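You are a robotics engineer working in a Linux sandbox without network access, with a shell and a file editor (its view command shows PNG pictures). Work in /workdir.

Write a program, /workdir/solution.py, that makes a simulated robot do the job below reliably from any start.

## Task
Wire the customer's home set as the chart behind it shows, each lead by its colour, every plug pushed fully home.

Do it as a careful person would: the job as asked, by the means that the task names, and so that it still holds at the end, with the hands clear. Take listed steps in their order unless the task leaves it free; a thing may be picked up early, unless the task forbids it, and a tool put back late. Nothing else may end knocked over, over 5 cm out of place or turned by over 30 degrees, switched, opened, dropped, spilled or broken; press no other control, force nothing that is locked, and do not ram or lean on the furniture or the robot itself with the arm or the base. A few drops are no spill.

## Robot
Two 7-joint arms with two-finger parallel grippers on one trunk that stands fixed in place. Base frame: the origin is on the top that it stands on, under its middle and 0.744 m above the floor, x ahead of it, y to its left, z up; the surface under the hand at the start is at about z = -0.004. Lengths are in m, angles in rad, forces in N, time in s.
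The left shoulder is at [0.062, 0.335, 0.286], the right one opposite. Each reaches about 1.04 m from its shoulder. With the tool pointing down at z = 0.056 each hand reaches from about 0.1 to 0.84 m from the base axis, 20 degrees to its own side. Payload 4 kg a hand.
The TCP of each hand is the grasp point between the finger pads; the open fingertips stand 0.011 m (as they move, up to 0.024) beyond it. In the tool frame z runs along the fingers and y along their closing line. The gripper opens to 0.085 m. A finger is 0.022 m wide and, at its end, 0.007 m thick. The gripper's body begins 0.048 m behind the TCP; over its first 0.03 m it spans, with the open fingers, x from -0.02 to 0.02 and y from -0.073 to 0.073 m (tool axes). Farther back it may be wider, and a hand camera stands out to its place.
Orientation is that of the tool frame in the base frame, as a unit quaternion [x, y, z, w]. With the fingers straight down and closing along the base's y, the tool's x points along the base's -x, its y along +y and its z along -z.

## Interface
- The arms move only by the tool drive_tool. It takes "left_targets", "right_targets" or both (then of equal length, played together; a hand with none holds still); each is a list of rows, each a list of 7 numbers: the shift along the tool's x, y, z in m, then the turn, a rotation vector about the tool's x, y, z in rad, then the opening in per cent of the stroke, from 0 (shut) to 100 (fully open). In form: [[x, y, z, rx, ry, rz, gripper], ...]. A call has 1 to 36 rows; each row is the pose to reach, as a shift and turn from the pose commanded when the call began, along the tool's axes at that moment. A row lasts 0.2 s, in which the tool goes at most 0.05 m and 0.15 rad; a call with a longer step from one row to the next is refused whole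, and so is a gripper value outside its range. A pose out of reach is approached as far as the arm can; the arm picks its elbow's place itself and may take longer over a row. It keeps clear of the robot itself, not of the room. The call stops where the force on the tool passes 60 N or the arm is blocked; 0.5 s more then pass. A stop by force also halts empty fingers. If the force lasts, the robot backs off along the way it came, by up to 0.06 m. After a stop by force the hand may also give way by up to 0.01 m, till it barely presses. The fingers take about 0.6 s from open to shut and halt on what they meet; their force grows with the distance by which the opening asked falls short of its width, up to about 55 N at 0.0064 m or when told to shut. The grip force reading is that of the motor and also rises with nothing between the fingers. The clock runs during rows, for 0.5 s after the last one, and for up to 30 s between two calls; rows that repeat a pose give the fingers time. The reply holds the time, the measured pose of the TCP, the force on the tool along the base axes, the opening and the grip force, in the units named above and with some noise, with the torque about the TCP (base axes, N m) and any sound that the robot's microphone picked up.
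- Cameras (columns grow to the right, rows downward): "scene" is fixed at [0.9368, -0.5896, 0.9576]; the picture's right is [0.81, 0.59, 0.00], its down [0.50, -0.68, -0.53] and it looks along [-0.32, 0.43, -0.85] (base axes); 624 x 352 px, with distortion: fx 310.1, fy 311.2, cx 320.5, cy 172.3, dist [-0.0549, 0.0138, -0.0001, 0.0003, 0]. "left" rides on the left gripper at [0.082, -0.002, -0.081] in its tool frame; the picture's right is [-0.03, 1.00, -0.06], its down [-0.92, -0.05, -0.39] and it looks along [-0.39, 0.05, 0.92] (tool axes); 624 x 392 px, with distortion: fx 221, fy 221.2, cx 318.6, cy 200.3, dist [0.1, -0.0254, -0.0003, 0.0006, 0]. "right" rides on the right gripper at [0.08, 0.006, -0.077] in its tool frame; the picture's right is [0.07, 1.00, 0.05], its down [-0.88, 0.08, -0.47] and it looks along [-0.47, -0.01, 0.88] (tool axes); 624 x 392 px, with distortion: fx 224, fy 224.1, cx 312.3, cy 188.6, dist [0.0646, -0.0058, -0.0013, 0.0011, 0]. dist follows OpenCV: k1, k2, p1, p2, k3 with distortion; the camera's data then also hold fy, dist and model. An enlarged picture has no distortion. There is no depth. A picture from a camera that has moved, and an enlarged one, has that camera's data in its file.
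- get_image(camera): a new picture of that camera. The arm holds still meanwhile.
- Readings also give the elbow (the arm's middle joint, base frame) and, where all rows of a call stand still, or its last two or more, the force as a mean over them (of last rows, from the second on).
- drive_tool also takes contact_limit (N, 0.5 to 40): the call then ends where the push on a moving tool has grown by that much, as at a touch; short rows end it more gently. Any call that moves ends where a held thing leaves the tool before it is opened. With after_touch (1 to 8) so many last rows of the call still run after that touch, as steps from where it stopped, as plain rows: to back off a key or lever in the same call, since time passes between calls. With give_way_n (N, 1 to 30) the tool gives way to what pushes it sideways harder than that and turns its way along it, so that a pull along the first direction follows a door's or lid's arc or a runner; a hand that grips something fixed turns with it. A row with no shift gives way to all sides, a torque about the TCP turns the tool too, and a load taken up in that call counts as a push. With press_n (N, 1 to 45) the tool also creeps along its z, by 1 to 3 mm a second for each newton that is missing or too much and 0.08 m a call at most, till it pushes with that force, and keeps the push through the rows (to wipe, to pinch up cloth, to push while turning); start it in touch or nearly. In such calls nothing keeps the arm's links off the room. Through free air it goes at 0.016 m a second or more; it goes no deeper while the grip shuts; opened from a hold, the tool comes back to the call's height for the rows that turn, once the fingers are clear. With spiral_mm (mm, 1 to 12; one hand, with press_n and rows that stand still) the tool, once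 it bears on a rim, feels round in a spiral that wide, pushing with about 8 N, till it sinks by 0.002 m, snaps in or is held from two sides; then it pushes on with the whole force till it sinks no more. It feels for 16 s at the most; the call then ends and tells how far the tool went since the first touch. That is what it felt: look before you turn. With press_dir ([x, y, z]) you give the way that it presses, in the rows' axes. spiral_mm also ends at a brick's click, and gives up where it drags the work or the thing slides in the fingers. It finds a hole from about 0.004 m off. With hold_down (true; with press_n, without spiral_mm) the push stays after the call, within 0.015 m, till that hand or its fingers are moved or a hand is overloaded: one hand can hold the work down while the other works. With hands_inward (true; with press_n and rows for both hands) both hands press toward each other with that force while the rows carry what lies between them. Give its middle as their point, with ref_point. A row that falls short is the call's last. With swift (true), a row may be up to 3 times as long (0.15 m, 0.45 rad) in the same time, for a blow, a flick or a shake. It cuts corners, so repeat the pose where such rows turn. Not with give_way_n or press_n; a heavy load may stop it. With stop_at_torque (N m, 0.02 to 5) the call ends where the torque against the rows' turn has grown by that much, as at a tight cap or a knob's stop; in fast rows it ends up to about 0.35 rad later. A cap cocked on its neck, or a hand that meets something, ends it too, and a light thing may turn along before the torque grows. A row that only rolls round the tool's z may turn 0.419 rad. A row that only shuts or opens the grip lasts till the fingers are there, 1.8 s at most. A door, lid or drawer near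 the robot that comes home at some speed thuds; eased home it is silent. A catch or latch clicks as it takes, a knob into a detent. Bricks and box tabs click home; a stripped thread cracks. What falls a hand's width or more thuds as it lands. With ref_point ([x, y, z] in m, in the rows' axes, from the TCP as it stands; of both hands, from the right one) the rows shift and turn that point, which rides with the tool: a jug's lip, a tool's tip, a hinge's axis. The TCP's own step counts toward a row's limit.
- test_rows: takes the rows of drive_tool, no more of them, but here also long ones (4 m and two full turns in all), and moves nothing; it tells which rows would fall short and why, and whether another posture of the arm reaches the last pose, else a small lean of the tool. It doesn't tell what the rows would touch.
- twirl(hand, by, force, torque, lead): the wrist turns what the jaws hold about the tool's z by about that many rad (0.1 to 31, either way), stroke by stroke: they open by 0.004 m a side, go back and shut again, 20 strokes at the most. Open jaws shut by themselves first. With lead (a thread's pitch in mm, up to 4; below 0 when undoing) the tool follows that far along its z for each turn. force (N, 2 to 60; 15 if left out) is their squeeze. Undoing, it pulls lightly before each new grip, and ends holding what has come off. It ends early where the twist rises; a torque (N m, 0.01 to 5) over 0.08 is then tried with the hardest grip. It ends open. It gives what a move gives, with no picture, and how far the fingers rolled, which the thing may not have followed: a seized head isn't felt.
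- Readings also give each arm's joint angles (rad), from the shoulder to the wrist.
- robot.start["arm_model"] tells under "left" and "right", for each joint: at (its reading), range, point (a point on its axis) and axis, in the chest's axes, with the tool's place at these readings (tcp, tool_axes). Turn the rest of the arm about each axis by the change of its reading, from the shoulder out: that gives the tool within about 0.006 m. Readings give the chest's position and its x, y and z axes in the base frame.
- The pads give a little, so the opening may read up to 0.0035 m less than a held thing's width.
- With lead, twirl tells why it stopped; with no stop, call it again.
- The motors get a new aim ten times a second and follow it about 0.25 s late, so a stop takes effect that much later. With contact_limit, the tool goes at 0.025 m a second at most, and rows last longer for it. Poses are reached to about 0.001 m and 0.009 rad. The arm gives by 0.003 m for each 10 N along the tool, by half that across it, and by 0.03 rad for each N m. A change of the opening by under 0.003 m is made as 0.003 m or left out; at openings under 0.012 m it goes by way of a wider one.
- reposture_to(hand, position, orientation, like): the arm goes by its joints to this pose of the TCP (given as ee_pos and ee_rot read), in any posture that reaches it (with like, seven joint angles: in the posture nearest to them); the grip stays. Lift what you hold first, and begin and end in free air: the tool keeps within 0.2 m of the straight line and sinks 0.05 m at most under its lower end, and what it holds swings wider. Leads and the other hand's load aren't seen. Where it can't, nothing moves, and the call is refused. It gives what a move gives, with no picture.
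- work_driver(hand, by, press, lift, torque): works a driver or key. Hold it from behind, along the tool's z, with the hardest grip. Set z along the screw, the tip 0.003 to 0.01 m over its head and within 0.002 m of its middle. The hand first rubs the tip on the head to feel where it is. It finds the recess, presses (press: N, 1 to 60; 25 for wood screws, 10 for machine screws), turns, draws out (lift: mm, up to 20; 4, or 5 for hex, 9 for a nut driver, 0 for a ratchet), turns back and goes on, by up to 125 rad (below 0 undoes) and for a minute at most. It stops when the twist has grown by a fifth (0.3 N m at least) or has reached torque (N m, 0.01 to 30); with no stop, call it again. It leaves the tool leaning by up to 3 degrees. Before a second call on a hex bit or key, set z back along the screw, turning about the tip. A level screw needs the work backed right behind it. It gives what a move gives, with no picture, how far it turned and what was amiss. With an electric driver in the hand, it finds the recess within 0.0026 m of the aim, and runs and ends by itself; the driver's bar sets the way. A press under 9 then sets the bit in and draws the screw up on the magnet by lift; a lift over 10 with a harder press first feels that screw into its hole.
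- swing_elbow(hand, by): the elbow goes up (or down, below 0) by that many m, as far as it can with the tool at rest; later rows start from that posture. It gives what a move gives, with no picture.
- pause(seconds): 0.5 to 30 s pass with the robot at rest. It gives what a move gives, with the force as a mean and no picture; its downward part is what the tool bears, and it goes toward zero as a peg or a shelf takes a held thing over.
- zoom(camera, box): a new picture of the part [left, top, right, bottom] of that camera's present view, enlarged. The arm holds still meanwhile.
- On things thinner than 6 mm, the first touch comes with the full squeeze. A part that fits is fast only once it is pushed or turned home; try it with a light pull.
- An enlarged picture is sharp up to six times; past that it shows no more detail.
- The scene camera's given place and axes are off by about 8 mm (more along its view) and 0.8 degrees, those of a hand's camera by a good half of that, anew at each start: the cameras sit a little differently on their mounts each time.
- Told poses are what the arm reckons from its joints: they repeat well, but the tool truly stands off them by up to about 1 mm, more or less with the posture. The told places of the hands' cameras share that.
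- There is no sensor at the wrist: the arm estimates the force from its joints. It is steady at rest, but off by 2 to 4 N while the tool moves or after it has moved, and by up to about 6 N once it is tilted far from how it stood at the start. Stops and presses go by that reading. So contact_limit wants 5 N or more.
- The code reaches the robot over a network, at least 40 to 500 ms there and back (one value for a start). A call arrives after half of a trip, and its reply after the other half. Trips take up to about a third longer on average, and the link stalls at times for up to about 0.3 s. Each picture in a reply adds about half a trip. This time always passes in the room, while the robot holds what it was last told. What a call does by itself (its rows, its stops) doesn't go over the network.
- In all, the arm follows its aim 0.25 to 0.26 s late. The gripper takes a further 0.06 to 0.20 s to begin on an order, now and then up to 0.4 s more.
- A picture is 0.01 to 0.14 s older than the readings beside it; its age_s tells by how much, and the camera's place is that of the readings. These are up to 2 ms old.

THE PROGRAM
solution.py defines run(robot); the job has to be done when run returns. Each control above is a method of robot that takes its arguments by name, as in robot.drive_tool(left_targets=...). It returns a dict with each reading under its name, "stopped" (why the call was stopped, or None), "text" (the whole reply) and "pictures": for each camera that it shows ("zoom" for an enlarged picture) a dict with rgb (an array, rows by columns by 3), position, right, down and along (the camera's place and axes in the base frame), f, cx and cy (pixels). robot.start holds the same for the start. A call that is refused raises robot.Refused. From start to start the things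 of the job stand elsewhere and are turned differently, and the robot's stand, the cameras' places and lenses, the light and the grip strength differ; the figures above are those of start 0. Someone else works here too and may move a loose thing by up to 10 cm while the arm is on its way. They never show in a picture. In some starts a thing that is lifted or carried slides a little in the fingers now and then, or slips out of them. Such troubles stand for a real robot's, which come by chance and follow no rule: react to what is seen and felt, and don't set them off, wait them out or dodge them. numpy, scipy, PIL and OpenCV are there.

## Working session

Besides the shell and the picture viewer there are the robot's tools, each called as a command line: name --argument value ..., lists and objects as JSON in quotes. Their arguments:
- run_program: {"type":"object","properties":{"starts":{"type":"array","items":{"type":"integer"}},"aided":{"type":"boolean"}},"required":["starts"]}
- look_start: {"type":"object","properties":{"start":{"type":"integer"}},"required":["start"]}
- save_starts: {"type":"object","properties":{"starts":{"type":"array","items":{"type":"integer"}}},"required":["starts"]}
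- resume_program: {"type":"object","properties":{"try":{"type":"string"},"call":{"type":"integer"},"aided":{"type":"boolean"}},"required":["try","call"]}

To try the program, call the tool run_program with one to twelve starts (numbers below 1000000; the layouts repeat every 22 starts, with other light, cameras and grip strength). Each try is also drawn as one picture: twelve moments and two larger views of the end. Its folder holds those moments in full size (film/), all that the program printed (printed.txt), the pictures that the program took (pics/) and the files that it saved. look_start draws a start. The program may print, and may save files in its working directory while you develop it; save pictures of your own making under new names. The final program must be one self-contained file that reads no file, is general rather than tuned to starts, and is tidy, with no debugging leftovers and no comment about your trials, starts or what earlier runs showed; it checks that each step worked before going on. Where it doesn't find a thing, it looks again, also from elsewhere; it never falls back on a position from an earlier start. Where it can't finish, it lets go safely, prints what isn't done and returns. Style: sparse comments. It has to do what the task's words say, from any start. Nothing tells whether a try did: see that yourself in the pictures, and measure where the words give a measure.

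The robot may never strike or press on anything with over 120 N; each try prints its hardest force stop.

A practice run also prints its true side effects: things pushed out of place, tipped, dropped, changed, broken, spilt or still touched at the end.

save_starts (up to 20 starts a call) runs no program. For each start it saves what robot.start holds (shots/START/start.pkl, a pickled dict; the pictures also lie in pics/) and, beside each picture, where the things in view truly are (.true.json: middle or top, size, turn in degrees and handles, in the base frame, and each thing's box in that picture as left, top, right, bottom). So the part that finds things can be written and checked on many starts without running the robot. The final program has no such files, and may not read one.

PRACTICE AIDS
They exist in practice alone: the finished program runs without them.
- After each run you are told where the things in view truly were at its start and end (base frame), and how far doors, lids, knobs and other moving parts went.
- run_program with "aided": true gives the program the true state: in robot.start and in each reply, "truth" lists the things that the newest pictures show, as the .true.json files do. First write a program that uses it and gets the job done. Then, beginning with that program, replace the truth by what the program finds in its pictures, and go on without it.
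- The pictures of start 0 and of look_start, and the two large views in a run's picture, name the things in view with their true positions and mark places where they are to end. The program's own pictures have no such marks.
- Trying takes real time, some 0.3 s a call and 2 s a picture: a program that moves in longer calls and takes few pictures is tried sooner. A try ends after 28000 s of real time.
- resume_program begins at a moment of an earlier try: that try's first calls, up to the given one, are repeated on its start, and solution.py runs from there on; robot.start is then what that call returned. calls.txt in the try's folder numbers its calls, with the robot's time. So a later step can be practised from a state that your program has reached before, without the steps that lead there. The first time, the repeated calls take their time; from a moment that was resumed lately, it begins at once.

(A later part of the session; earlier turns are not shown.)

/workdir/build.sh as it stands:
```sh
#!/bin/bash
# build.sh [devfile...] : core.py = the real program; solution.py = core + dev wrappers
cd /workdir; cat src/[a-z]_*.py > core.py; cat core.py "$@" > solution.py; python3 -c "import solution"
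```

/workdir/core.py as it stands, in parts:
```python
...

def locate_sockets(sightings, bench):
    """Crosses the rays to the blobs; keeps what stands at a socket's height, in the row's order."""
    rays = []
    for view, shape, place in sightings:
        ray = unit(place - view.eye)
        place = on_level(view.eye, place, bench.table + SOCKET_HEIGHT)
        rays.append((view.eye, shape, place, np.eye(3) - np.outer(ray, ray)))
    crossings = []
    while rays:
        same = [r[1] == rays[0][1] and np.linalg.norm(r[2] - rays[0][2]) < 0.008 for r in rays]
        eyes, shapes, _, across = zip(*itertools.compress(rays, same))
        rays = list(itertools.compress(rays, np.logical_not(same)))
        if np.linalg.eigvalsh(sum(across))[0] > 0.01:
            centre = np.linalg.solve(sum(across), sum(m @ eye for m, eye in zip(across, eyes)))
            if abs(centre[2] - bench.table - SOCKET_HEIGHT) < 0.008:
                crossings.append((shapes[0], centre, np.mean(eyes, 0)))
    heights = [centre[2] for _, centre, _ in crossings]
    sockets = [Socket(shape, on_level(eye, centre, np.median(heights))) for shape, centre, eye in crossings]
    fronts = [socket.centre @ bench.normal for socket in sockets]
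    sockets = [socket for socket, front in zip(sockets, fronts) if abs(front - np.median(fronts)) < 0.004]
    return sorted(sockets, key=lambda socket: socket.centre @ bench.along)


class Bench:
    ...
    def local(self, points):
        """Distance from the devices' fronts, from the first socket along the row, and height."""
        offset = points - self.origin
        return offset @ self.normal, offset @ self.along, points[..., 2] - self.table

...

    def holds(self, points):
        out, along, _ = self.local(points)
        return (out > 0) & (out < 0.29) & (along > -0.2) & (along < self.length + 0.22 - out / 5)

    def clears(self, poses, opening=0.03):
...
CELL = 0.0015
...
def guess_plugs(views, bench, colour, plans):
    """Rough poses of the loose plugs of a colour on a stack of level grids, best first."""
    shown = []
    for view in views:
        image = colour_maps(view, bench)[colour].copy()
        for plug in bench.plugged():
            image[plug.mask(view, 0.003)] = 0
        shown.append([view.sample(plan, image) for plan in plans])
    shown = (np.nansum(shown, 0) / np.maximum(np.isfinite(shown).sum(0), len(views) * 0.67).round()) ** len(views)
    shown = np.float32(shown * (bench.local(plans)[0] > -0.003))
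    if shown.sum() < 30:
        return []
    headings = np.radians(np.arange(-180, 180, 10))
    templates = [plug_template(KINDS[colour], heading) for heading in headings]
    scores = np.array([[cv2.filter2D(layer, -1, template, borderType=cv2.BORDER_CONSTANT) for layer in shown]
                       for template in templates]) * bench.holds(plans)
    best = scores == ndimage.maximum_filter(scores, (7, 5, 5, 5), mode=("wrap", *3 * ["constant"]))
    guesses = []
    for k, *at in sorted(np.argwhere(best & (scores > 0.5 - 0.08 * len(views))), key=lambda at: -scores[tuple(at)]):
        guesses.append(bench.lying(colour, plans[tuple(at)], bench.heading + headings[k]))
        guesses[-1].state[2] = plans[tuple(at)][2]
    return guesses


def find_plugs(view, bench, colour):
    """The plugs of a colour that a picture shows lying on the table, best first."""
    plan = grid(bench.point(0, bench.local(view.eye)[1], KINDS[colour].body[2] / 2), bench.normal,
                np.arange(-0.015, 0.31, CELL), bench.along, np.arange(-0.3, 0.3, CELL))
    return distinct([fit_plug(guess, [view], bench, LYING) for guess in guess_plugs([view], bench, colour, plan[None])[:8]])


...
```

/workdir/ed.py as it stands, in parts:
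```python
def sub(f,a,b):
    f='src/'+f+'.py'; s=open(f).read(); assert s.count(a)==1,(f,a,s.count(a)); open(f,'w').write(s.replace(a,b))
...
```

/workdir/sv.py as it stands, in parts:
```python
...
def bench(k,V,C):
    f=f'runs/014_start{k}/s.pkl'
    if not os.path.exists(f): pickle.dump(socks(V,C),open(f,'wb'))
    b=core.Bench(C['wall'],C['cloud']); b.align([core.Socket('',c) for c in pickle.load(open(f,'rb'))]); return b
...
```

```bash
cd /workdir && sed -n 331,620p src/i_job.py; cat devlog.py
```

```text
            for spot in spots:
                if hauling:
                    behind = (plug.middle + 0.25 * (spot - tip) - spot) * (1 - UP)
                    dragged = spot + unit(behind) * min(np.linalg.norm(behind), trail)
                    goals.append(bench.lying(plug.colour, dragged, np.arctan2(-behind[1], -behind[0])))
                    pull = np.linalg.norm((plug.middle - spot)[:2]) - trail
                    cost = 30 * max(np.linalg.norm(spot - tip) - 0.09, 0) + 40 * max(0.05 - pull, 0)
                else:
                    goals.append(bench.lying(plug.colour, spot + laid.middle - held.tip, laid.heading))
                    cost = 0.3 * abs(laid.state[4]) + (20 if toppling else 0.3) * abs(np.sin(laid.state[5]))
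                    cost += over(0.025, np.linalg.norm(goals[-1].middle - plug.middle), 0.02)
                taut = abs(bench.place(spot) - agenda.now.places[0, agenda.mates[number]]) + trail - 0.33
                poses.append(shifted(held.pose, spot - held.tip * (1 - UP) + (0.001 - lowest) * UP))
                costs.append(cost + 30 * max(taut, 0) + 0.8 * (1 - np.cos(goals[-1].heading - bench.heading)))
        poses, places = np.array(poses), bench.place(np.array([goal.middle for goal in goals]))
        costs += 10 * self.floor.crowding(goals) + 40 * np.maximum(0.05 - places.real, 0)
        costs += 10 * np.abs((places - place).real) + (4 if hauling else 12) * np.abs((places - place).imag)
        astray = np.delete(agenda.between(agenda.now.places, place, places), number, 1).sum(1)
        harm = agenda.harm(agenda.now, number, places, np.zeros(len(places), bool))
        costs += 0.3 * harm if hauling else harm + astray
        costs += self.chance.uniform(0, 0.1 * self.tries[plug.colour], len(costs))
        costs += 9 * ~bench.holds(np.array([goal.middle for goal in goals]))
        for batch in np.array_split(np.argsort(costs), len(costs) // 250 + 1):
            batch = batch[arm.serves(poses[batch].T) & bench.clears(poses[batch], grasp.opening)
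                          & (arm.slack(poses[batch]) > 0.001)]
            if len(batch):
                handiness = np.max([self.handiness(a, [goals[i] for i in batch], socket) for a in self.arms], 0)
                for best in batch[np.argsort(costs[batch] - 0.3 * handiness)[:12]]:
                    if arm.spans(self.aloft(grasp, poses[best]), poses[best]):
                        note("goal", goal=goals[best])
                        return poses[best]
        raise OutOfReach("there is no better place for it")

    # Handling

    def take(self, arm, grasp, onward, push=None):
        """Closes the fingers on a plug, once a last look shows it still in its place."""
        plug = grasp.plug
        arm.opening = grasp.opening + 0.02
        self.go(arm, shifted(grasp.pose, HOVER * UP))
        arm.get_ready(grasp.pose, onward, push=push)
        view = arm.look(plug.middle, 0.13)
        again = fit_plug(plug, [view], self.bench, LYING, 0.002)
        shift = np.linalg.norm((again.middle - plug.middle)[:2])
        note("hover", score=again.score, shift=(again.middle - plug.middle) @ plug.axes)
        if (np.linalg.norm(grasp.tip - plug.middle) < 0.045 and view.hand_mask()[plug.mask(view)].mean() < 0.4
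                and (again.score < 0.35 * plug.score or again.score > 0.6 and shift > 0.003)):
            raise Trouble("it has moved")
        arm.opening = grasp.opening
        if not arm.move(shifted(grasp.pose, 0.018 * UP), pace=0.3, contact_limit=7):
            arm.move(grasp.pose, pace=0.06, contact_limit=6)
        if self.readings["stopped"]:
            note("touch", short=arm.pose[2] - grasp.pose[2])
            if arm.pose[2] - grasp.pose[2] > 0.004:
                raise Trouble("the fingers met something")
        width = arm.grip(0)
        note("grip", width=width, wanted=grasp.width, off=arm.pose - grasp.pose)
        if grasp.width > 0.012 and abs(width - plug.kind.body[2]) < 0.0007:
            plug.state[5], grasp.square = np.pi / 2, False
        elif not 0.0008 < width < grasp.width + 0.0032 or grasp.square and abs(width + 0.0002 - grasp.width) > 0.0013:
            raise Trouble(f"the fingers closed to {width:.4f} m")
        if grasp.square and plug.kind.socket != "round":
            self.bench.rescale((width + 0.0002) / grasp.width)
        grasp.pose, grasp.width = arm.pose, width
        if width > 0.01 and np.linalg.norm(grasp.tip - plug.middle) < 0.03:
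            grasp.plug = grasp.closed().plug

    def holds_well(self, arm, grasp, socket):
        """Looks how far along the plug the fingers hold it, and whether it can go in that way."""
        plug = grasp.plug
        seen = fit_plug(plug, [arm.look(plug.middle, 0.1)], self.bench, GUIDED)
        slid = (seen.middle - plug.middle) @ plug.axes[:, 0]
        note("inhand", score=seen.score, off=slid)
        if seen.score > LEAST_SCORE and abs(slid) > 0.001:
            plug.state[:3] += slid * plug.axes[:, 0]
        return self.can_insert(arm, [grasp], socket, 0.001)[0]

    def aloft(self, grasp, pose):
        """The pose above this one at which the plug is over the others and clear of the devices."""
        out = self.bench.local(grasp.plug_at(pose).state[:3])[0]
        back = np.clip(LEAD_IN - out, 0, LEAD_IN) * self.bench.normal
        return shifted(pose, back + (0.08 - self.bench.local(pose[:3])[2]) * UP)

    def carry(self, arm, grasp, goal):
        """Takes the held plug to a goal, sliding it out first from beneath plugs that are in."""
        bench, plug = self.bench, grasp.plug
        start = grasp.pose
        if any(np.linalg.norm((other.middle - plug.middle)[:2]) < 0.05 for other in bench.plugged()):
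            back = np.clip(0.055 - bench.local(plug.state[:3])[0], 0, 0.035)
            with contextlib.suppress(Trouble):
                arm.travel(shifted(start, back * bench.normal + 0.008 * UP), pace=0.2, contact_limit=8)
            start = arm.pose
        for last in (False, True):
            try:
                if bench.local(arm.pose[:3])[2] < 0.07:
                    arm.travel(self.aloft(grasp, arm.pose), pace=0.3, contact_limit=12)
                arm.travel(self.aloft(grasp, goal), pace=0.5, contact_limit=12)
                break
            except Trouble:
                note("snag")
                for socket in bench.sockets:
                    socket.tugged |= socket.filled and abs(bench.local(socket.centre)[1] - bench.local(arm.pose[:3])[1]) < 0.15
                if last or arm.read("grip_width") < grasp.width / 2:
                    with contextlib.suppress(Trouble):
                        arm.travel(np.r_[start[:2], arm.pose[2], start[3:]], pace=0.5, contact_limit=12)
                    raise
        if arm.read("grip_width") < min(grasp.width, 0.012) / 2:
            raise Trouble("it slipped from the fingers")
        arm.get_ready(goal)
        arm.move(goal, pace=0.12, contact_limit=8)

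    def put_down(self, arm, grasp):
        out, _, height = self.bench.local(grasp.plug_at(arm.pose).state[:3])
        down = shifted(arm.pose, (0.007 - height) * UP)
        for pose in (shifted(down, max(least - out, 0) * self.bench.normal) for least in (0.04, LEAD_IN)):
            if arm.follow(arm.joints[None], pose)[1][0] > ARM_MARGIN:
                arm.move(pose, pace=0.12, contact_limit=7)
                break

    def press(self, arm, grasp, socket):
        """Pushes the held plug harder and harder until it snaps in; tells whether it entered."""
        normal, aim = self.bench.normal, grasp.hand_for(self.seat(arm, socket, CATCH))
        outside = grasp.plug.kind.nose[0] - 0.0022
        phase = np.linspace(0, 2 * np.pi, 17)[:, None]
        rocking = np.c_[np.zeros((17, 3)), 0.012 * np.sin(2 * phase) * self.bench.along + 0.012 * np.sin(phase) * UP]

        def push(force, rock=False):
            nonlocal aim
            held = grasp.plug_at(arm.pose)
            held.state[3:6] = self.bench.heading, 0, 0
            wanted = grasp.hand_for(held) - arm.give(force * normal)
            path = steps([arm.pose, arm.pose + wanted - aim], 0.06)
            roomy = over(arm.room(arm.joints[None])[0], 1.5 * ARM_MARGIN, ARM_MARGIN)
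            stopped = arm.drive(path + (list(path[-1] + roomy * rocking) if rock else 2 * path[-1:]))
            aim = arm.pose if stopped else wanted
            gap = (grasp.plug_at(arm.pose).state[:3] - arm.sockets[socket]) @ normal
            note("push", gap=gap, force=arm.read("force") @ normal, snapped=arm.snapped, asked=force)
            return gap

        arm.snapped = False
        if arm.move(aim, pace=0.05):
            aim = arm.pose
        for force in (10, 16, 22, 28, 36, 46):
            gap = push(force, rock=force > 30)
            if arm.snapped or gap < -0.0015 or force > 10 and gap > outside:
                break
        if arm.snapped:
            push(np.clip(force, 16, 28))
        push(0)
        socket.home = arm.snapped
        return arm.snapped or gap < outside

    def insert(self, arm, grasp, socket):
        if self.readings["stopped"] or abs(arm.read("grip_width") - grasp.width) > 0.001:
            raise Trouble("it did not get to the socket")
        note("before", plug=grasp.plug_at(arm.pose), socket=arm.sockets[socket])
        for rise in (0, 0.0012, -0.0012, 0.0024, -0.0024):
            trial = replace(grasp, pose=shifted(grasp.pose, rise * UP))
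            arm.move(trial.hand_for(self.seat(arm, socket, LEAD_IN - 0.003)), pace=0.1)
            if self.press(arm, trial, socket):
                return
        raise Trouble("it does not enter the socket")

    def attempt(self, socket, arm, place, plugging):
        """Plugs a plug in, or lays it where that can be done later."""
        plug, grasp = self.loose[socket], None
        note("attempt", arm=arm.name, plug=plug, socket=self.bench.sockets.index(socket), free=plugging, place=place, plan=self.agenda.plan)
        if self.doubt(plug) % 3 < 2:
            views = self.close_views(arm, plug.place([0.03, 0, 0]))
            seen = locate_plug(plug, views, self.bench)
            note("fitted", plug=seen)
            if seen.score > LEAST_SCORE:
                plug = seen
                plug.settle(self.bench.table, np.mean([view.eye for view in views], 0))
                with contextlib.suppress(OutOfReach):
                    grasp = self.plan_grasp(arm, plug, plug.tail, views, socket if plugging else None)
            elif plug.score:
                self.phantoms.append(plug)
                raise Trouble("it is not where it seemed to be")
        if grasp is None or grasp.cost > 4 and not self.doubt(plug):
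            arm, grasp = self.plan_haul(plug, socket)
        note("grasp", grasp=grasp)
        self.take(arm, grasp, self.aloft(grasp, grasp.pose))
        self.handled[COLOURS.index(plug.colour)] = self.readings["clock"]
        grasp.square = grasp.square and self.holds_well(arm, grasp, socket)
        try:
            self.carry(arm, grasp, grasp.hand_for(self.seat(arm, socket, LEAD_IN)) if grasp.square
                       else self.resting_pose(arm, grasp, socket, place))
            if grasp.square:
                self.insert(arm, grasp, socket)
                socket.filled = True
        except Trouble:
            self.put_down(arm, grasp)
            raise
        finally:
            self.let_go(arm)
            if grasp.square:
                self.check(arm, socket)

    def push_home(self, socket):
        """Takes a plug that stands proud of its socket in a deep grip and pushes it again."""
        arm = self.nearer_arm(socket.centre)
        note("again", socket=self.bench.sockets.index(socket))
        socket.pushes += 1
        plug = self.seat(arm, socket, socket.gap)
        grasps = []
        for tilt, behind in itertools.product((0.08, 0.15, 0.21, 0.26), (0.018, 0.022)):
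            pose = hand_pose(plug.place([behind - 0.016 * tilt, 0, 0.016]), plug.heading, tilt)
            grasps.append(Grasp(pose, plug, plug.kind.body[1], plug.kind.body[1] + 0.006, True))
        grasp = grasps[np.argmax(self.can_insert(arm, grasps, socket))]
        try:
            self.take(arm, grasp, grasp.hand_for(self.seat(arm, socket)), push=self.bench.normal)
            self.press(arm, grasp, socket)
        finally:
            self.let_go(arm)
            self.check(arm, socket)
        socket.home |= socket.filled and socket.gap < 0.0015

    def step(self):
        """Does the next thing; tells whether all is done."""
        for arm in self.arms:
            self.withdraw(arm)
        sockets = self.bench.sockets
        for socket in sockets:
            if socket.tugged:
                self.check(self.nearer_arm(socket.centre), socket)
        proud = [s for s in sockets if s.filled and not s.home and s.pushes < 4]
        if proud:
            self.push_home(proud[0])
        elif self.open_sockets():
            self.survey()
            note("survey", plugs=list(self.loose.values()), numbers=[sockets.index(s) for s in self.loose], missing=len(self.open_sockets()) - sum(p.score > 0 for p in self.loose.values()), filled=[s.filled for s in sockets], covers=self.covers)
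            if self.loose:
                socket, *move = self.choose()
                try:
                    self.attempt(socket, *move)
                except Trouble:
                    self.setbacks.append(self.loose[socket])
                    raise
                finally:
                    self.tries[socket.colour] = 0 if socket.filled else self.tries[socket.colour] + 1
        else:
            note("final")
            for socket in sockets:
                self.check(self.nearer_arm(socket.centre), socket)
            return all(socket.home or socket.filled and socket.pushes >= 4 for socket in sockets)
        return False

    def wire(self):
        views = self.orient()
        self.map_sockets()
        for socket, colour in zip(self.bench.sockets, self.read_wiring(views)):
            socket.colour = colour
        note("mapped", bench=self.bench, wall=self.wall, mounts={a.name: a.mount for a in self.arms}, sockets={a.name: list(a.sockets.values()) for a in self.arms})
        self.plug_all()

    def plug_all(self):
        for _ in range(ROUNDS):
            try:
                if self.step():
                    break
            except Exception as trouble:
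                note("trouble", why=str(trouble), error=trouble)


def run(robot):
    job = Job(robot)
    try:
        job.wire()
    except Trouble as trouble:
        print(f"The set is not wired: {trouble}.")
    if job.bench:
        for arm in job.arms:
            with contextlib.suppress(Trouble, robot.Refused):
                job.withdraw(arm)
                job.rest(arm)
        for number, socket in enumerate(job.bench.sockets, 1):
            if not socket.home:
                print(f"Not done: the {socket.colour} plug is not home in socket {number}.")


# ---- development wrapper
import pickle, traceback, time as _time
np.set_printoptions(precision=4, suppress=True, linewidth=200)
cv2.setNumThreads(1)
def _plain(v):
    if isinstance(v, (list, tuple)): return [_plain(x) for x in v]
    if isinstance(v, dict): return {k: _plain(x) for k, x in v.items()}
    if isinstance(v, (Plug, Grasp, Bench, Wall, Socket)): return {'__c': type(v).__name__, **_plain(vars(v))}
    if isinstance(v, Exception): return '' if isinstance(v, Trouble) else repr(v) + str([(f.name, f.lineno) for f in traceback.extract_tb(v.__traceback__)[1:]])
    return v
def note(what, **kw):
    pickle.dump(('note', what, dict(_plain(kw), cpu=_time.process_time())), _Rec.f); _Rec.f.flush()
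class _Rec:
    def __init__(s, r):
        s.r = r; s.start = r.start; s.Refused = r.Refused; _Rec.f = open('log.pkl', 'wb'); s.n = 0; s.truth = None
        s.save('start', {}, r.start)
    def save(s, name, kw, rep):
        rep = dict(rep, n=s.n); rep['pictures'] = {k: dict(p, rgb=cv2.imencode('.jpg', p['rgb'], [cv2.IMWRITE_JPEG_QUALITY, 95, cv2.IMWRITE_JPEG_SAMPLING_FACTOR, cv2.IMWRITE_JPEG_SAMPLING_FACTOR_444])[1].tobytes()) for k, p in rep.get('pictures', {}).items()}
        pickle.dump((name, kw, rep), s.f); s.f.flush(); s.truth = rep.get('truth')
    def __getattr__(s, name):
        def call(**kw):
            s.n += 1
            try: rep = getattr(s.r, name)(**kw)
            except s.Refused as e:
                s.save(name, kw, {'refused': str(e)}); raise
            s.save(name, kw, rep); return rep
        return call
_run = run
def run(robot):
    try: _run(_Rec(robot))
    except Exception as e: print('CRASH', repr(e), [(f.name, f.lineno) for f in traceback.extract_tb(e.__traceback__)[1:]])
```

```bash
cd /workdir && cat t47.py; cat t46.py; cat ed.py; ls runs | tail -30
```

```text
# survey regression against logs
from t17 import *
import glob
for n in sorted(sum((glob.glob('runs/%s_start*'%k) for k in sys.argv[1:]),[]),key=lambda x:int(x.split('start')[1])):
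    R=Run(n[5:]); b=R.bench; out=n[5:]
    for i in (0,9):
        if i>=len(R.att) or 'survey' not in R.att[i]: continue
        j=job(R,i); new=list(j.loose.values()); old=R.att[i]['survey']['plugs']
        same=lambda p,q:p.colour==q.colour and np.linalg.norm(p.middle-q.middle)<.004 and abs(wrap(p.heading-q.heading))<.3
        out+=' |%d/%d min%.2f'%(len(new),len(j.open_sockets()),min(p.score for p in new))+''.join(' +'+p.colour[:3]+R.loc(p) for p in new if not any(same(p,q) for q in old))+''.join(' -'+p.colour[:3]+R.loc(p) for p in old if not any(same(p,q) for q in new))
    print(out)
# colour maps of surveys
from rv import *
ims=[]
PAL=np.array([(90,90,90),(0,200,0),(255,80,0),(0,0,255),(0,230,230),(255,255,255)])
for x in sys.argv[1:]:
    n,k,i,j=x.split(':'); R=Run(n+'_start'+k); b=R.bench; a=R.att[int(i)]
    for q in j.split(','):
        v=a['over'][int(q)] if q.isdigit() else a['views'][int(q[1:])]; m=colour_maps(v,b)
        ims+=[v.rgb[...,::-1].copy(),np.uint8((np.nan_to_num(np.dstack([m[c] for c in COLOURS]))@PAL).clip(0,255))]
mont([cv2.resize(i,None,fx=.7,fy=.7,interpolation=cv2.INTER_AREA) for i in ims],4,'v/a.png')
def sub(f,a,b):
    f='src/'+f+'.py'; s=open(f).read(); assert s.count(a)==1,(f,a,s.count(a)); open(f,'w').write(s.replace(a,b))
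def between(f,a,b,new):
    f='src/'+f+'.py'; s=open(f).read(); assert s.count(a)==1,(f,a,s.count(a)); i=s.index(a); j=s.index(b,i) if b else len(s); open(f,'w').write(s[:i]+new+s[j:])
018_start15
018_start20
018_start21
018_start3
018_start5
018_start8
019_start22
019_start23
019_start24
019_start25
019_start26
019_start28
019_start29
019_start31
019_start32
019_start37
019_start42
019_start43
020_start44
020_start46
020_start48
020_start50
020_start51
020_start53
020_start54
020_start55
020_start56
020_start59
020_start64
020_start65
```

```bash
cd /workdir && cat t17.py && python3 t46.py 020:44:0:0,1,2,3
```

```text
# offline replay of survey + planner on a logged run: t17.py RUN [attempts]
from rv import *
import time
def job(R,i=None):
    j=Job.__new__(Job); j.wall=R.wall; j.bench=b=R.bench; j.setbacks=[]; j.phantoms=[]; j.covers=np.zeros((6,6),bool); j.handled=np.zeros(6); j.tries=dict.fromkeys(COLOURS,0); j.chance=np.random.default_rng(0); b.sizes=[1.]
    j.arms=[Arm(None,n,R.L[0][2]) for n in('left','right')]
    for a in j.arms: a.wall=j.wall; a.sockets={s:s.centre for s in b.sockets if a.serves(s.centre)}
    j.notes={}; core.note=lambda w,**k:j.notes.update({w:k})
    if i is not None:
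        for s in b.sockets: s.filled=False
        for a in R.att[:i]:
            for w,r in a['ev']:
                if w=='seated': b.sockets[r['socket']].filled=r['score']>0.4
        V=list(R.att[i]['over']); j.go=lambda *a:None
        for a in j.arms: a.look=lambda *x:V.pop(0)
        j.survey()
    return j
if __name__=='__main__':
  R=Run(sys.argv[1]); b=R.bench
  for i in map(int,sys.argv[2].split(',')) if sys.argv[2:] else range(len(R.att)):
    a=R.att[i]
    if 'inspected' not in a: continue
    t0=time.time(); j=job(R,i); t=time.time(); s,arm,place,plugging=j.choose(); t1=time.time()
    print(i,'plan',arm.name,' '.join('%d%s'%(i,'' if pl else '>%d'%(g[1]*100)) for i,g,pl in j.agenda.plan),[ (p.colour,R.loc(p)) for p in j.loose.values() if not p.score])
    p=a['inspected']['plug']; s=min(j.loose,key=lambda s:np.linalg.norm(j.loose[s].middle-p.middle)); H=[j.handiness(x,[p],s)[0] for x in j.arms]; arm=j.arms[np.argmax(H)]
    j.close_views=lambda *x:a['views'][:3]
    try: g=j.plan_grasp(arm,p,p.tail,a['views'][:3],s)
    except Trouble as e:
        print('  ',p.colour,R.loc(p),np.round(H,1),e)
        try: arm,g=j.plan_haul(p)
        except Trouble as e: print('   haul',e,np.round(b.local(j.notes['haul']['spot']),3),j.notes['haul']['distance']); continue
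    t2=time.time(); pose=None if g.square else j.resting_pose(arm,g,s,np.r_[HANDY,b.local(s.centre)[1]]); A=axes_of(g.pose); tip=g.tip
    print('  ',p.colour[:3],R.loc(p),np.round(H),'SQ' if g.square else R.loc(j.notes['goal']['goal'])+str(np.round(b.local(pose[:3]),3)),'c%.1f w%d o%d'%(g.cost,g.width*1000,g.opening*1000),'x%d z%.1f'%(1000*(tip-p.state[:3])@p.axes[:,0],1000*(tip[2]-b.table)),'t%.2f/%.2f ask%.1f sl%.0f'%(A[2,0],A[2,1],wrap(g.pose[5]-p.heading),1000*arm.slack([g.pose])[0]),np.round([t-t0,t1-t,t2-t1,time.time()-t2]))
```

View /workdir/v/a.png

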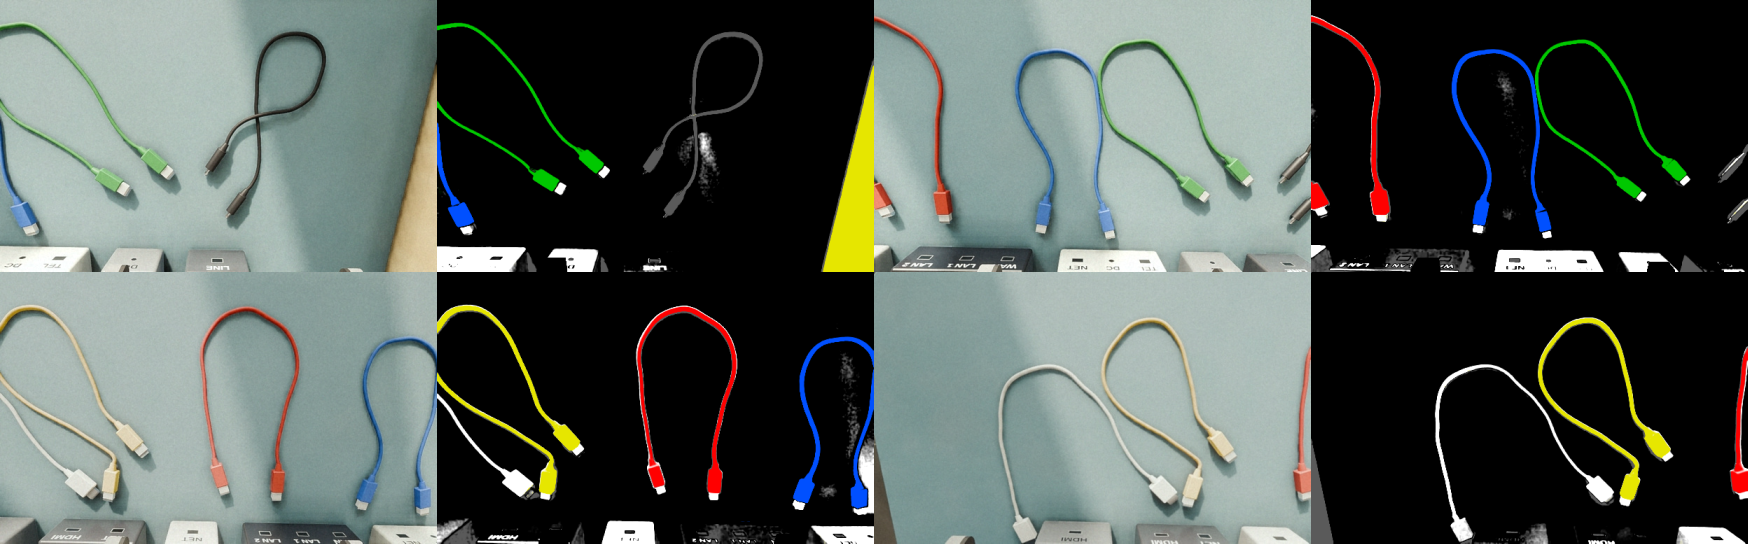

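```bash
cd /workdir && python3 - <<'E'
from ed import *
sub('e_socket','''    def holds(self, points):
        out, along, _ = self.local(points)
        return (out > 0) & (out < 0.29) & (along > -0.2) & (along < self.length + 0.22 - out / 5)
''','''    def holds(self, points, margin=0.0):
        out, along, _ = self.local(points)
        beside = np.abs(along - self.length / 2) > self.length / 2 + 0.055
        return (out > -0.04 * beside - margin) & (out < 0.29) & (along > -0.2) & (along < self.length + 0.22 - out / 5)
''')
sub('f_plug','shown * (bench.local(plans)[0] > -0.003))','shown * bench.holds(plans, 0.003))')
sub('f_plug','np.arange(-0.015, 0.31, CELL)','np.arange(-0.045, 0.31, CELL)')
E
./build.sh devlog.py && time python3 t47.py 020 019
```

```text
019_start22 |12/12 min0.78 +whi(-11,798|23) -whi(1,801|78) |5/5 min0.79 +whi(-11,798|20) -whi(2,800|78)
019_start23 |12/12 min0.63 |8/8 min0.65
019_start24 |12/12 min0.76 +whi(23,743|2) +whi(31,766|5) |10/11 min0.76 +whi(23,743|2) +whi(31,766|4)
019_start25 |12/12 min0.72 |9/9 min0.88
019_start26
019_start28 |12/12 min0.84 |7/7 min0.85
019_start29 |12/12 min0.81 +whi(0,804|41) -whi(3,807|40) |10/10 min0.42 +whi(0,798|-4) -whi(5,797|-5)
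019_start31 |12/12 min0.84 |7/7 min0.82
019_start32 |12/12 min0.69 |8/8 min0.80
019_start37 |12/12 min0.88 |10/10 min0.00 +blu(-8,284|-11) -blu(5,281|-11)
019_start42 |12/12 min0.69 |9/9 min0.00 +gre(-3,46|-22) -gre(1,44|-27)
019_start43 |12/12 min0.71 |7/7 min0.76
020_start44 |12/12 min0.69 +whi(-12,798|23) -whi(-1,786|77) |7/7 min0.76 +whi(-10,792|-1) -whi(-6,799|-25)
020_start46
020_start48 |12/12 min0.68 |9/9 min0.65
020_start50 |12/12 min0.81 |8/8 min0.75
020_start51 |12/12 min0.56 +whi(0,803|41) -whi(4,807|37) |12/12 min0.69
020_start53 |12/12 min0.74 |10/10 min0.79
020_start54 |12/12 min0.57 |10/10 min0.84
020_start55 |12/12 min0.71 |9/9 min0.73
020_start56 |12/12 min0.89 |11/11 min0.90
020_start59 |12/12 min0.80 |11/11 min0.80
020_start64 |12/12 min0.67 +yel(68,566|1) +yel(84,621|-25)
020_start65 |12/12 min0.53 |11/11 min0.57 +bla(32,49|154) -bla(47,45|171)
real	5m58.749s
user	5m41.360s
sys	0m3.929s
```

```bash
cd /workdir && cp -r src v/src_021 && df -h . | tail -1 && free -m | head -2 && nproc
```

```text
/dev/vda        252G  6.6G   75G   9% /
               total        used        free      shared  buff/cache   available
Mem:            3984         319        3158          13         747        3665
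2
```

run_program --starts '[66,67,68,69,71,74,76,79,80,86]'

```text
start 66: the program ran to its end; ended at 1531 s after 735 calls; force stops 0; side effects: none; picture: runs/021_start66/film.png
truly, at the start (base frame, m): green lead middle [0.75, -0.302, -0.002]; green plug middle [0.69, -0.408, 0.002], turned 142.0 degrees; green plug middle [0.666, -0.358, 0.002], turned 149.0 degrees; black lead middle [0.763, -0.53, -0.001]; black plug middle [0.698, -0.473, 0.002], turned 60.0 degrees; black plug middle [0.649, -0.501, 0.001], turned 59.0 degrees; red lead middle [0.736, -0.028, -0.002]; red plug middle [0.627, -0.074, 0.002], turned 93.0 degrees; red plug middle [0.629, -0.005, 0.002], turned 112.0 degrees; yellow lead middle [0.718, 0.171, -0.002]; yellow plug middle [0.666, 0.095, 0.002], turned 134.0 degrees; yellow plug middle [0.614, 0.119, 0.002], turned 82.0 degrees; blue lead middle [0.725, -0.206, -0.002]; blue plug middle [0.618, -0.261, 0.002], turned 108.0 degrees; blue plug middle [0.621, -0.186, 0.002], turned 82.0 degrees; white lead middle [0.671, 0.282, -0.002]
truly, at the end (base frame, m): green lead middle [0.698, -0.388, 0.01]; green plug middle [0.598, -0.482, 0.027], turned 92.0 degrees; green plug middle [0.592, -0.307, 0.027], turned 92.0 degrees; black lead middle [0.691, -0.339, 0.028]; black plug middle [0.592, -0.268, 0.028], turned 91.0 degrees; black plug middle [0.596, -0.388, 0.027], turned -88.0 degrees; red lead middle [0.695, -0.195, 0.011]; red plug middle [0.589, -0.229, 0.027], turned 92.0 degrees; red plug middle [0.586, -0.151, 0.027], turned 92.0 degrees; yellow lead middle [0.65, 0.021, 0.019]; yellow plug middle [0.577, 0.106, 0.028], turned 92.0 degrees; yellow plug middle [0.584, -0.106, 0.027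], turned 92.0 degrees; blue lead middle [0.663, 0.032, 0.011]; blue plug middle [0.583, -0.061, 0.027], turned 93.0 degrees; blue plug middle [0.58, 0.022, 0.027], turned 92.0 degrees; white lead middle [0.683, 0.196, 0.011]

start 67: the program ran to its end; ended at 2360 s after 1027 calls; force stops 0; side effects: none; picture: runs/021_start67/film.png
truly, at the start (base frame, m): green lead middle [0.85, -0.247, -0.004]; green plug middle [0.754, -0.244, 0.0], turned 84.0 degrees; green plug middle [0.733, -0.228, -0.001], turned 92.0 degrees; black lead middle [0.863, -0.333, -0.004]; black plug middle [0.738, -0.409, -0.001], turned 115.0 degrees; black plug middle [0.776, -0.258, -0.001], turned 91.0 degrees; red lead middle [0.818, 0.067, -0.003]; red plug middle [0.72, 0.062, -0.001], turned 78.0 degrees; red plug middle [0.703, 0.089, -0.001], turned 90.0 degrees; yellow lead middle [0.851, 0.173, -0.004]; yellow plug middle [0.793, 0.14, 0.0], turned 39.0 degrees; yellow plug middle [0.713, 0.231, -0.001], turned 70.0 degrees; blue lead middle [0.841, -0.044, -0.004]; blue plug middle [0.737, -0.149, -0.001], turned 127.0 degrees; blue plug middle [0.755, -0.036, -0.001], turned 132.0 degrees; white lead middle [0.872, 0.281, -0.005]
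truly, at the end (base frame, m): green lead middle [0.788, -0.31, 0.011]; green plug middle [0.698, -0.421, 0.027], turned 97.0 degrees; green plug middle [0.677, -0.25, 0.026], turned 97.0 degrees; black lead middle [0.787, -0.281, 0.008]; black plug middle [0.688, -0.328, 0.026], turned 97.0 degrees; black plug middle [0.673, -0.209, 0.026], turned 97.0 degrees; red lead middle [0.769, -0.116, 0.008]; red plug middle [0.667, -0.168, 0.026], turned 97.0 degrees; red plug middle [0.658, -0.095, 0.027], turned 97.0 degrees; yellow lead middle [0.738, 0.074, 0.012]; yellow plug middle [0.652, -0.048, 0.026], turned 97.0 degrees; yellow plug middle [0.625, 0.16, 0.026], turned 97.0 degrees; blue lead middle [0.749, 0.054, 0.008]; blue plug middle [0.646, -0.001, 0.026], turned 97.0 degrees; blue plug middle [0.636, 0.079, 0.026], turned 97.0 degrees; white lead middle [0.723, 0.274, 0.008]

start 68: the program ran to its end; ended at 3813 s after 1610 calls; force stops 0; side effects: none; picture: runs/021_start68/film.png
truly, at the start (base frame, m): green lead middle [0.86, -0.142, -0.008]; green plug middle [0.805, -0.235, -0.003], turned 98.0 degrees; green plug middle [0.73, -0.162, -0.003], turned 131.0 degrees; black lead middle [0.844, -0.322, -0.007]; black plug middle [0.728, -0.372, -0.004], turned 116.0 degrees; black plug middle [0.747, -0.26, -0.004], turned 78.0 degrees; red lead middle [0.726, -0.036, -0.007]; red plug middle [0.658, -0.011, -0.003], turned 24.0 degrees; red plug middle [0.644, 0.083, -0.003], turned 39.0 degrees; yellow lead middle [0.784, 0.206, -0.007]; yellow plug middle [0.661, 0.143, -0.003], turned 116.0 degrees; yellow plug middle [0.712, 0.197, -0.003], turned 122.0 degrees; blue lead middle [0.708, -0.169, -0.005];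 blue plug middle [0.604, -0.172, -0.003], turned 71.0 degrees; blue plug middle [0.605, -0.13, -0.003], turned 56.0 degrees; white lead middle [0.708, 0.379, -0.007]
truly, at the end (base frame, m): green lead middle [0.702, -0.246, 0.007]; green plug middle [0.593, -0.383, 0.024], turned 91.0 degrees; green plug middle [0.671, -0.071, 0.002], turned 50.0 degrees; black lead middle [0.699, -0.239, 0.005]; black plug middle [0.593, -0.289, 0.023], turned 91.0 degrees; black plug middle [0.592, -0.169, 0.023], turned 91.0 degrees; red lead middle [0.697, -0.092, 0.006]; red plug middle [0.59, -0.128, 0.023], turned 90.0 degrees; red plug middle [0.589, -0.053, 0.023], turned 91.0 degrees; yellow lead middle [0.702, 0.22, -0.001]; yellow plug middle [0.624, 0.151, -0.003], turned 118.0 degrees; yellow plug middle [0.586, 0.204, 0.023], turned 91.0 degrees; blue lead middle [0.713, 0.133, 0.001]; blue plug middle [0.648, 0.061, -0.003], turned 101.0 degrees; blue plug middle [0.587, 0.121, 0.023], turned 90.0 degrees; white lead middle [0.708, 0.379, -0.007]
Not done: the green plug is not home in socket 3.
Not done: the yellow plug is not home in socket 7.
Not done: the blue plug is not home in socket 8.
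Not done: the white plug is not home in socket 11.
Not done: the white plug is not home in socket 12.

start 69: the program ran to its end; ended at 1743 s after 886 calls; force stops 0; side effects: none; picture: runs/021_start69/film.png
truly, at the start (base frame, m): green lead middle [0.776, -0.407, -0.007]; green plug middle [0.657, -0.386, -0.003], turned 74.0 degrees; green plug middle [0.689, -0.358, -0.003], turned 75.0 degrees; black lead middle [0.675, -0.607, -0.007]; black plug middle [0.591, -0.53, -0.003], turned 42.0 degrees; black plug middle [0.643, -0.501, -0.003], turned 15.0 degrees; red lead middle [0.783, -0.065, -0.005]; red plug middle [0.696, -0.116, -0.003], turned 94.0 degrees; red plug middle [0.654, -0.035, -0.003], turned 84.0 degrees; yellow lead middle [0.82, 0.012, -0.007]; yellow plug middle [0.709, 0.035, -0.003], turned 64.0 degrees; yellow plug middle [0.734, 0.086, -0.003], turned 64.0 degrees; blue lead middle [0.741, -0.305, -0.007]; blue plug middle [0.619, -0.239, -0.003], turned 54.0 degrees; blue plug middle [0.731, -0.201, -0.003], turned 50.0 degrees; white lead middle [0.848, 0.209, -0.007]
truly, at the end (base frame, m): green lead middle [0.688, -0.45, 0.006]; green plug middle [0.576, -0.531, 0.023], turned 86.0 degrees; green plug middle [0.591, -0.358, 0.023], turned 85.0 degrees; black lead middle [0.699, -0.388, 0.007]; black plug middle [0.586, -0.437, 0.023], turned 85.0 degrees; black plug middle [0.596, -0.318, 0.023], turned 85.0 degrees; red lead middle [0.709, -0.251, 0.007]; red plug middle [0.598, -0.277, 0.023], turned 85.0 degrees; red plug middle [0.604, -0.202, 0.024], turned 85.0 degrees; yellow lead middle [0.716, -0.059, 0.006]; yellow plug middle [0.608, -0.156, 0.023], turned 85.0 degrees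; yellow plug middle [0.625, 0.054, 0.023], turned 85.0 degrees; blue lead middle [0.723, -0.084, 0.007]; blue plug middle [0.612, -0.11, 0.023], turned 86.0 degrees; blue plug middle [0.618, -0.029, 0.023], turned 85.0 degrees; white lead middle [0.745, 0.151, 0.006]

start 71: the program ran to its end; ended at 1767 s after 904 calls; force stops 0; side effects: none; picture: runs/021_start71/film.png
truly, at the start (base frame, m): green lead middle [0.837, -0.163, -0.007]; green plug middle [0.725, -0.232, -0.003], turned 96.0 degrees; green plug middle [0.734, -0.076, -0.003], turned 74.0 degrees; black lead middle [0.758, -0.475, -0.007]; black plug middle [0.657, -0.447, -0.004], turned 63.0 degrees; black plug middle [0.659, -0.415, -0.004], turned 66.0 degrees; red lead middle [0.765, 0.064, -0.007]; red plug middle [0.647, 0.051, -0.003], turned 87.0 degrees; red plug middle [0.667, 0.081, -0.003], turned 93.0 degrees; yellow lead middle [0.793, 0.19, -0.007]; yellow plug middle [0.726, 0.13, -0.003], turned 91.0 degrees; yellow plug middle [0.651, 0.201, -0.003], turned 93.0 degrees; blue lead middle [0.736, -0.168, -0.007]; blue plug middle [0.613, -0.181, -0.003], turned 93.0 degrees; blue plug middle [0.661, -0.076, -0.003], turned 49.0 degrees; white lead middle [0.764, 0.32, -0.007]
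truly, at the end (base frame, m): green lead middle [0.688, -0.339, 0.006]; green plug middle [0.584, -0.428, 0.023], turned 91.0 degrees; green plug middle [0.583, -0.254, 0.023], turned 90.0 degrees; black lead middle [0.693, -0.274, 0.007]; black plug middle [0.585, -0.334, 0.023], turned 91.0 degrees; black plug middle [0.584, -0.214, 0.023], turned 90.0 degrees; red lead middle [0.69, -0.137, 0.006]; red plug middle [0.582, -0.174, 0.023], turned 91.0 degrees; red plug middle [0.581, -0.098, 0.023], turned 91.0 degrees; yellow lead middle [0.68, 0.055, 0.005]; yellow plug middle [0.581, -0.052, 0.023], turned 91.0 degrees; yellow plug middle [0.579, 0.159, 0.023], turned 90.0 degrees; blue lead middle [0.688, 0.036, 0.006]; blue plug middle [0.58, -0.006, 0.023], turned 91.0 degrees; blue plug middle [0.58, 0.075, 0.023], turned 90.0 degrees; white lead middle [0.689, 0.256, 0.006]

start 74: the program ran to its end; ended at 2438 s after 1159 calls; force stops 0; side effects: none; picture: runs/021_start74/film.png
truly, at the start (base frame, m): green lead middle [0.789, -0.405, -0.002]; green plug middle [0.666, -0.424, 0.002], turned 88.0 degrees; green plug middle [0.698, -0.357, 0.002], turned 64.0 degrees; black lead middle [0.807, -0.491, -0.002]; black plug middle [0.728, -0.514, 0.001], turned 70.0 degrees; black plug middle [0.672, -0.468, 0.001], turned 88.0 degrees; red lead middle [0.738, -0.082, -0.002]; red plug middle [0.63, -0.108, 0.002], turned 83.0 degrees; red plug middle [0.628, -0.028, 0.002], turned 68.0 degrees; yellow lead middle [0.795, 0.059, -0.001]; yellow plug middle [0.713, -0.019, 0.002], turned 120.0 degrees; yellow plug middle [0.685, 0.03, 0.002], turned 120.0 degrees; blue lead middle [0.756, -0.191, -0.002]; blue plug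 middle [0.655, -0.236, 0.002], turned 87.0 degrees; blue plug middle [0.638, -0.154, 0.002], turned 91.0 degrees; white lead middle [0.763, 0.124, -0.001]
truly, at the end (base frame, m): green lead middle [0.729, -0.449, 0.011]; green plug middle [0.627, -0.542, 0.029], turned 91.0 degrees; green plug middle [0.623, -0.369, 0.029], turned 91.0 degrees; black lead middle [0.734, -0.383, 0.012]; black plug middle [0.627, -0.448, 0.029], turned 91.0 degrees; black plug middle [0.624, -0.328, 0.028], turned 91.0 degrees; red lead middle [0.729, -0.244, 0.011]; red plug middle [0.621, -0.287, 0.028], turned 92.0 degrees; red plug middle [0.62, -0.213, 0.029], turned 91.0 degrees; yellow lead middle [0.71, -0.036, 0.017]; yellow plug middle [0.618, -0.166, 0.029], turned 92.0 degrees; yellow plug middle [0.613, 0.045, 0.029], turned 92.0 degrees; blue lead middle [0.725, -0.071, 0.011]; blue plug middle [0.617, -0.119, 0.029], turned 91.0 degrees; blue plug middle [0.615, -0.038, 0.028], turned 92.0 degrees; white lead middle [0.715, 0.117, 0.012]

start 76: the program ran to its end; ended at 3386 s after 1596 calls; force stops 0; side effects: none; picture: runs/021_start76/film.png
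truly, at the start (base frame, m): green lead middle [0.77, -0.192, -0.001]; green plug middle [0.683, -0.23, 0.003], turned 74.0 degrees; green plug middle [0.653, -0.213, 0.003], turned 115.0 degrees; black lead middle [0.873, -0.38, -0.003]; black plug middle [0.79, -0.367, 0.003], turned 71.0 degrees; black plug middle [0.75, -0.345, 0.003], turned 87.0 degrees; red lead middle [0.775, 0.11, 0.001]; red plug middle [0.667, 0.095, 0.003], turned 88.0 degrees; red plug middle [0.666, 0.115, 0.004], turned 98.0 degrees; yellow lead middle [0.75, 0.168, 0.003]; yellow plug middle [0.648, 0.157, 0.003], turned 88.0 degrees; yellow plug middle [0.648, 0.242, 0.003], turned 59.0 degrees; blue lead middle [0.746, 0.01, -0.001]; blue plug middle [0.705, -0.086, 0.003], turned 146.0 degrees; blue plug middle [0.628, -0.042, 0.003], turned 122.0 degrees; white lead middle [0.732, 0.427, -0.001]
truly, at the end (base frame, m): green lead middle [0.697, -0.303, 0.013]; green plug middle [0.59, -0.393, 0.03], turned 89.0 degrees; green plug middle [0.595, -0.22, 0.031], turned 88.0 degrees; black lead middle [0.704, -0.244, 0.013]; black plug middle [0.594, -0.299, 0.03], turned 88.0 degrees; black plug middle [0.598, -0.179, 0.03], turned 88.0 degrees; red lead middle [0.683, -0.05, 0.014]; red plug middle [0.597, -0.137, 0.03], turned 90.0 degrees; red plug middle [0.599, -0.064, 0.03], turned 90.0 degrees; yellow lead middle [0.678, 0.09, 0.014]; yellow plug middle [0.628, 0.075, 0.003], turned -76.0 degrees; yellow plug middle [0.607, 0.192, 0.03], turned 86.0 degrees; blue lead middle [0.7, 0.092, 0.02]; blue plug middle [0.603, 0.03, 0.03], turned 89.0 degrees; blue plug middle [0.605, 0.11, 0.03], turned 87.0 degrees; white lead middle [0.721, 0.287, 0.013]
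Not done: the yellow plug is not home in socket 7.

start 79: the program ran to its end; ended at 3513 s after 1587 calls; force stops 0; side effects: none; picture: runs/021_start79/film.png
truly, at the start (base frame, m): green lead middle [0.817, -0.48, 0.004]; green plug middle [0.718, -0.53, 0.006], turned 106.0 degrees; green plug middle [0.703, -0.478, 0.007], turned 96.0 degrees; black lead middle [0.682, -0.66, 0.002]; black plug middle [0.538, -0.667, 0.006], turned 85.0 degrees; black plug middle [0.642, -0.551, 0.006], turned 47.0 degrees; red lead middle [0.758, -0.222, 0.003]; red plug middle [0.656, -0.272, 0.006], turned 102.0 degrees; red plug middle [0.645, -0.218, 0.006], turned 100.0 degrees; yellow lead middle [0.792, -0.164, 0.003]; yellow plug middle [0.686, -0.157, 0.007], turned 70.0 degrees; yellow plug middle [0.689, -0.108, 0.006], turned 74.0 degrees; blue lead middle [0.772, -0.425, 0.006]; blue plug middle [0.694, -0.374, 0.006], turned 33.0 degrees; blue plug middle [0.696, -0.338, 0.006], turned 49.0 degrees; white lead middle [0.818, -0.045, 0.002]
truly, at the end (base frame, m): green lead middle [0.629, -0.535, 0.029]; green plug middle [0.527, -0.656, 0.033], turned 79.0 degrees; green plug middle [0.567, -0.488, 0.033], turned 79.0 degrees; black lead middle [0.654, -0.505, 0.023]; black plug middle [0.55, -0.566, 0.032], turned 77.0 degrees; black plug middle [0.579, -0.449, 0.033], turned 77.0 degrees; red lead middle [0.743, -0.227, 0.008]; red plug middle [0.687, -0.339, 0.006], turned 135.0 degrees; red plug middle [0.634, -0.254, 0.009], turned 115.0 degrees; yellow lead middle [0.775, -0.131, 0.01]; yellow plug middle [0.671, -0.148, 0.007], turned 84.0 degrees; yellow plug middle [0.663, -0.086, 0.033], turned 75.0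 degrees; blue lead middle [0.717, -0.318, 0.017]; blue plug middle [0.653, -0.482, 0.015], turned 180.0 degrees; blue plug middle [0.644, -0.167, 0.033], turned 75.0 degrees; white lead middle [0.833, -0.047, 0.002]
Not done: the red plug is not home in socket 5.
Not done: the red plug is not home in socket 6.
Not done: the yellow plug is not home in socket 7.
Not done: the blue plug is not home in socket 8.
Not done: the white plug is not home in socket 11.
Not done: the white plug is not home in socket 12.

start 80: the program ran to its end; ended at 2730 s after 1161 calls; force stops 0; side effects: none; picture: runs/021_start80/film.png
truly, at the start (base frame, m): green lead middle [0.776, -0.153, -0.003]; green plug middle [0.712, -0.239, 0.0], turned 126.0 degrees; green plug middle [0.655, -0.176, 0.0], turned 102.0 degrees; black lead middle [0.854, -0.427, -0.003]; black plug middle [0.762, -0.411, 0.0], turned 73.0 degrees; black plug middle [0.74, -0.392, 0.0], turned 77.0 degrees; red lead middle [0.782, 0.021, -0.003]; red plug middle [0.646, -0.004, 0.0], turned 86.0 degrees; red plug middle [0.706, 0.076, 0.0], turned 104.0 degrees; yellow lead middle [0.754, 0.117, -0.001]; yellow plug middle [0.638, 0.139, 0.0], turned 74.0 degrees; yellow plug middle [0.666, 0.166, 0.0], turned 74.0 degrees; blue lead middle [0.735, -0.016, -0.001]; blue plug middle [0.706, -0.133, 0.0], turned 167.0 degrees; blue plug middle [0.674, -0.094, 0.001], turned 163.0 degrees; white lead middle [0.789, 0.42, -0.003]
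truly, at the end (base frame, m): green lead middle [0.756, -0.315, 0.009]; green plug middle [0.66, -0.414, 0.026], turned 94.0 degrees; green plug middle [0.647, -0.24, 0.026], turned 94.0 degrees; black lead middle [0.758, -0.255, 0.01]; black plug middle [0.654, -0.32, 0.026], turned 95.0 degrees; black plug middle [0.646, -0.201, 0.026], turned 94.0 degrees; red lead middle [0.746, -0.125, 0.009]; red plug middle [0.641, -0.161, 0.026], turned 94.0 degrees; red plug middle [0.635, -0.084, 0.026], turned 94.0 degrees; yellow lead middle [0.724, 0.074, 0.013]; yellow plug middle [0.632, -0.039, 0.026], turned 94.0 degrees; yellow plug middle [0.616, 0.172, 0.026], turned 94.0 degrees; blue lead middle [0.733, 0.053, 0.009]; blue plug middle [0.629, 0.006, 0.026], turned 94.0 degrees; blue plug middle [0.622, 0.088, 0.026], turned 94.0 degrees; white lead middle [0.719, 0.277, 0.01]

start 86: the program ran to its end; ended at 2061 s after 1000 calls; force stops 0; side effects: none; picture: runs/021_start86/film.png
truly, at the start (base frame, m): green lead middle [0.917, -0.271, -0.009]; green plug middle [0.809, -0.281, 0.001], turned 72.0 degrees; green plug middle [0.815, -0.226, 0.001], turned 95.0 degrees; black lead middle [0.74, -0.415, -0.003]; black plug middle [0.632, -0.491, 0.001], turned 114.0 degrees; black plug middle [0.635, -0.384, 0.001], turned 101.0 degrees; red lead middle [0.743, -0.06, -0.003]; red plug middle [0.649, -0.027, 0.001], turned 41.0 degrees; red plug middle [0.658, 0.03, 0.001], turned 52.0 degrees; yellow lead middle [0.754, 0.14, -0.003]; yellow plug middle [0.64, 0.114, 0.001], turned 95.0 degrees; yellow plug middle [0.654, 0.171, 0.001], turned 68.0 degrees; blue lead middle [0.745, -0.188, -0.003]; blue plug middle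 [0.671, -0.24, 0.001], turned 49.0 degrees; blue plug middle [0.631, -0.175, 0.001], turned 78.0 degrees; white lead middle [0.773, 0.256, -0.002]
truly, at the end (base frame, m): green lead middle [0.716, -0.364, 0.012]; green plug middle [0.618, -0.455, 0.027], turned 94.0 degrees; green plug middle [0.607, -0.282, 0.027], turned 93.0 degrees; black lead middle [0.718, -0.295, 0.01]; black plug middle [0.614, -0.361, 0.027], turned 93.0 degrees; black plug middle [0.607, -0.242, 0.027], turned 93.0 degrees; red lead middle [0.709, -0.156, 0.011]; red plug middle [0.603, -0.201, 0.027], turned 93.0 degrees; red plug middle [0.598, -0.126, 0.027], turned 93.0 degrees; yellow lead middle [0.689, 0.034, 0.012]; yellow plug middle [0.595, -0.08, 0.027], turned 94.0 degrees; yellow plug middle [0.583, 0.131, 0.027], turned 93.0 degrees; blue lead middle [0.687, 0.048, 0.01]; blue plug middle [0.593, -0.034, 0.027], turned 93.0 degrees; blue plug middle [0.588, 0.048, 0.027], turned 93.0 degrees; white lead middle [0.673, 0.226, 0.01]
```

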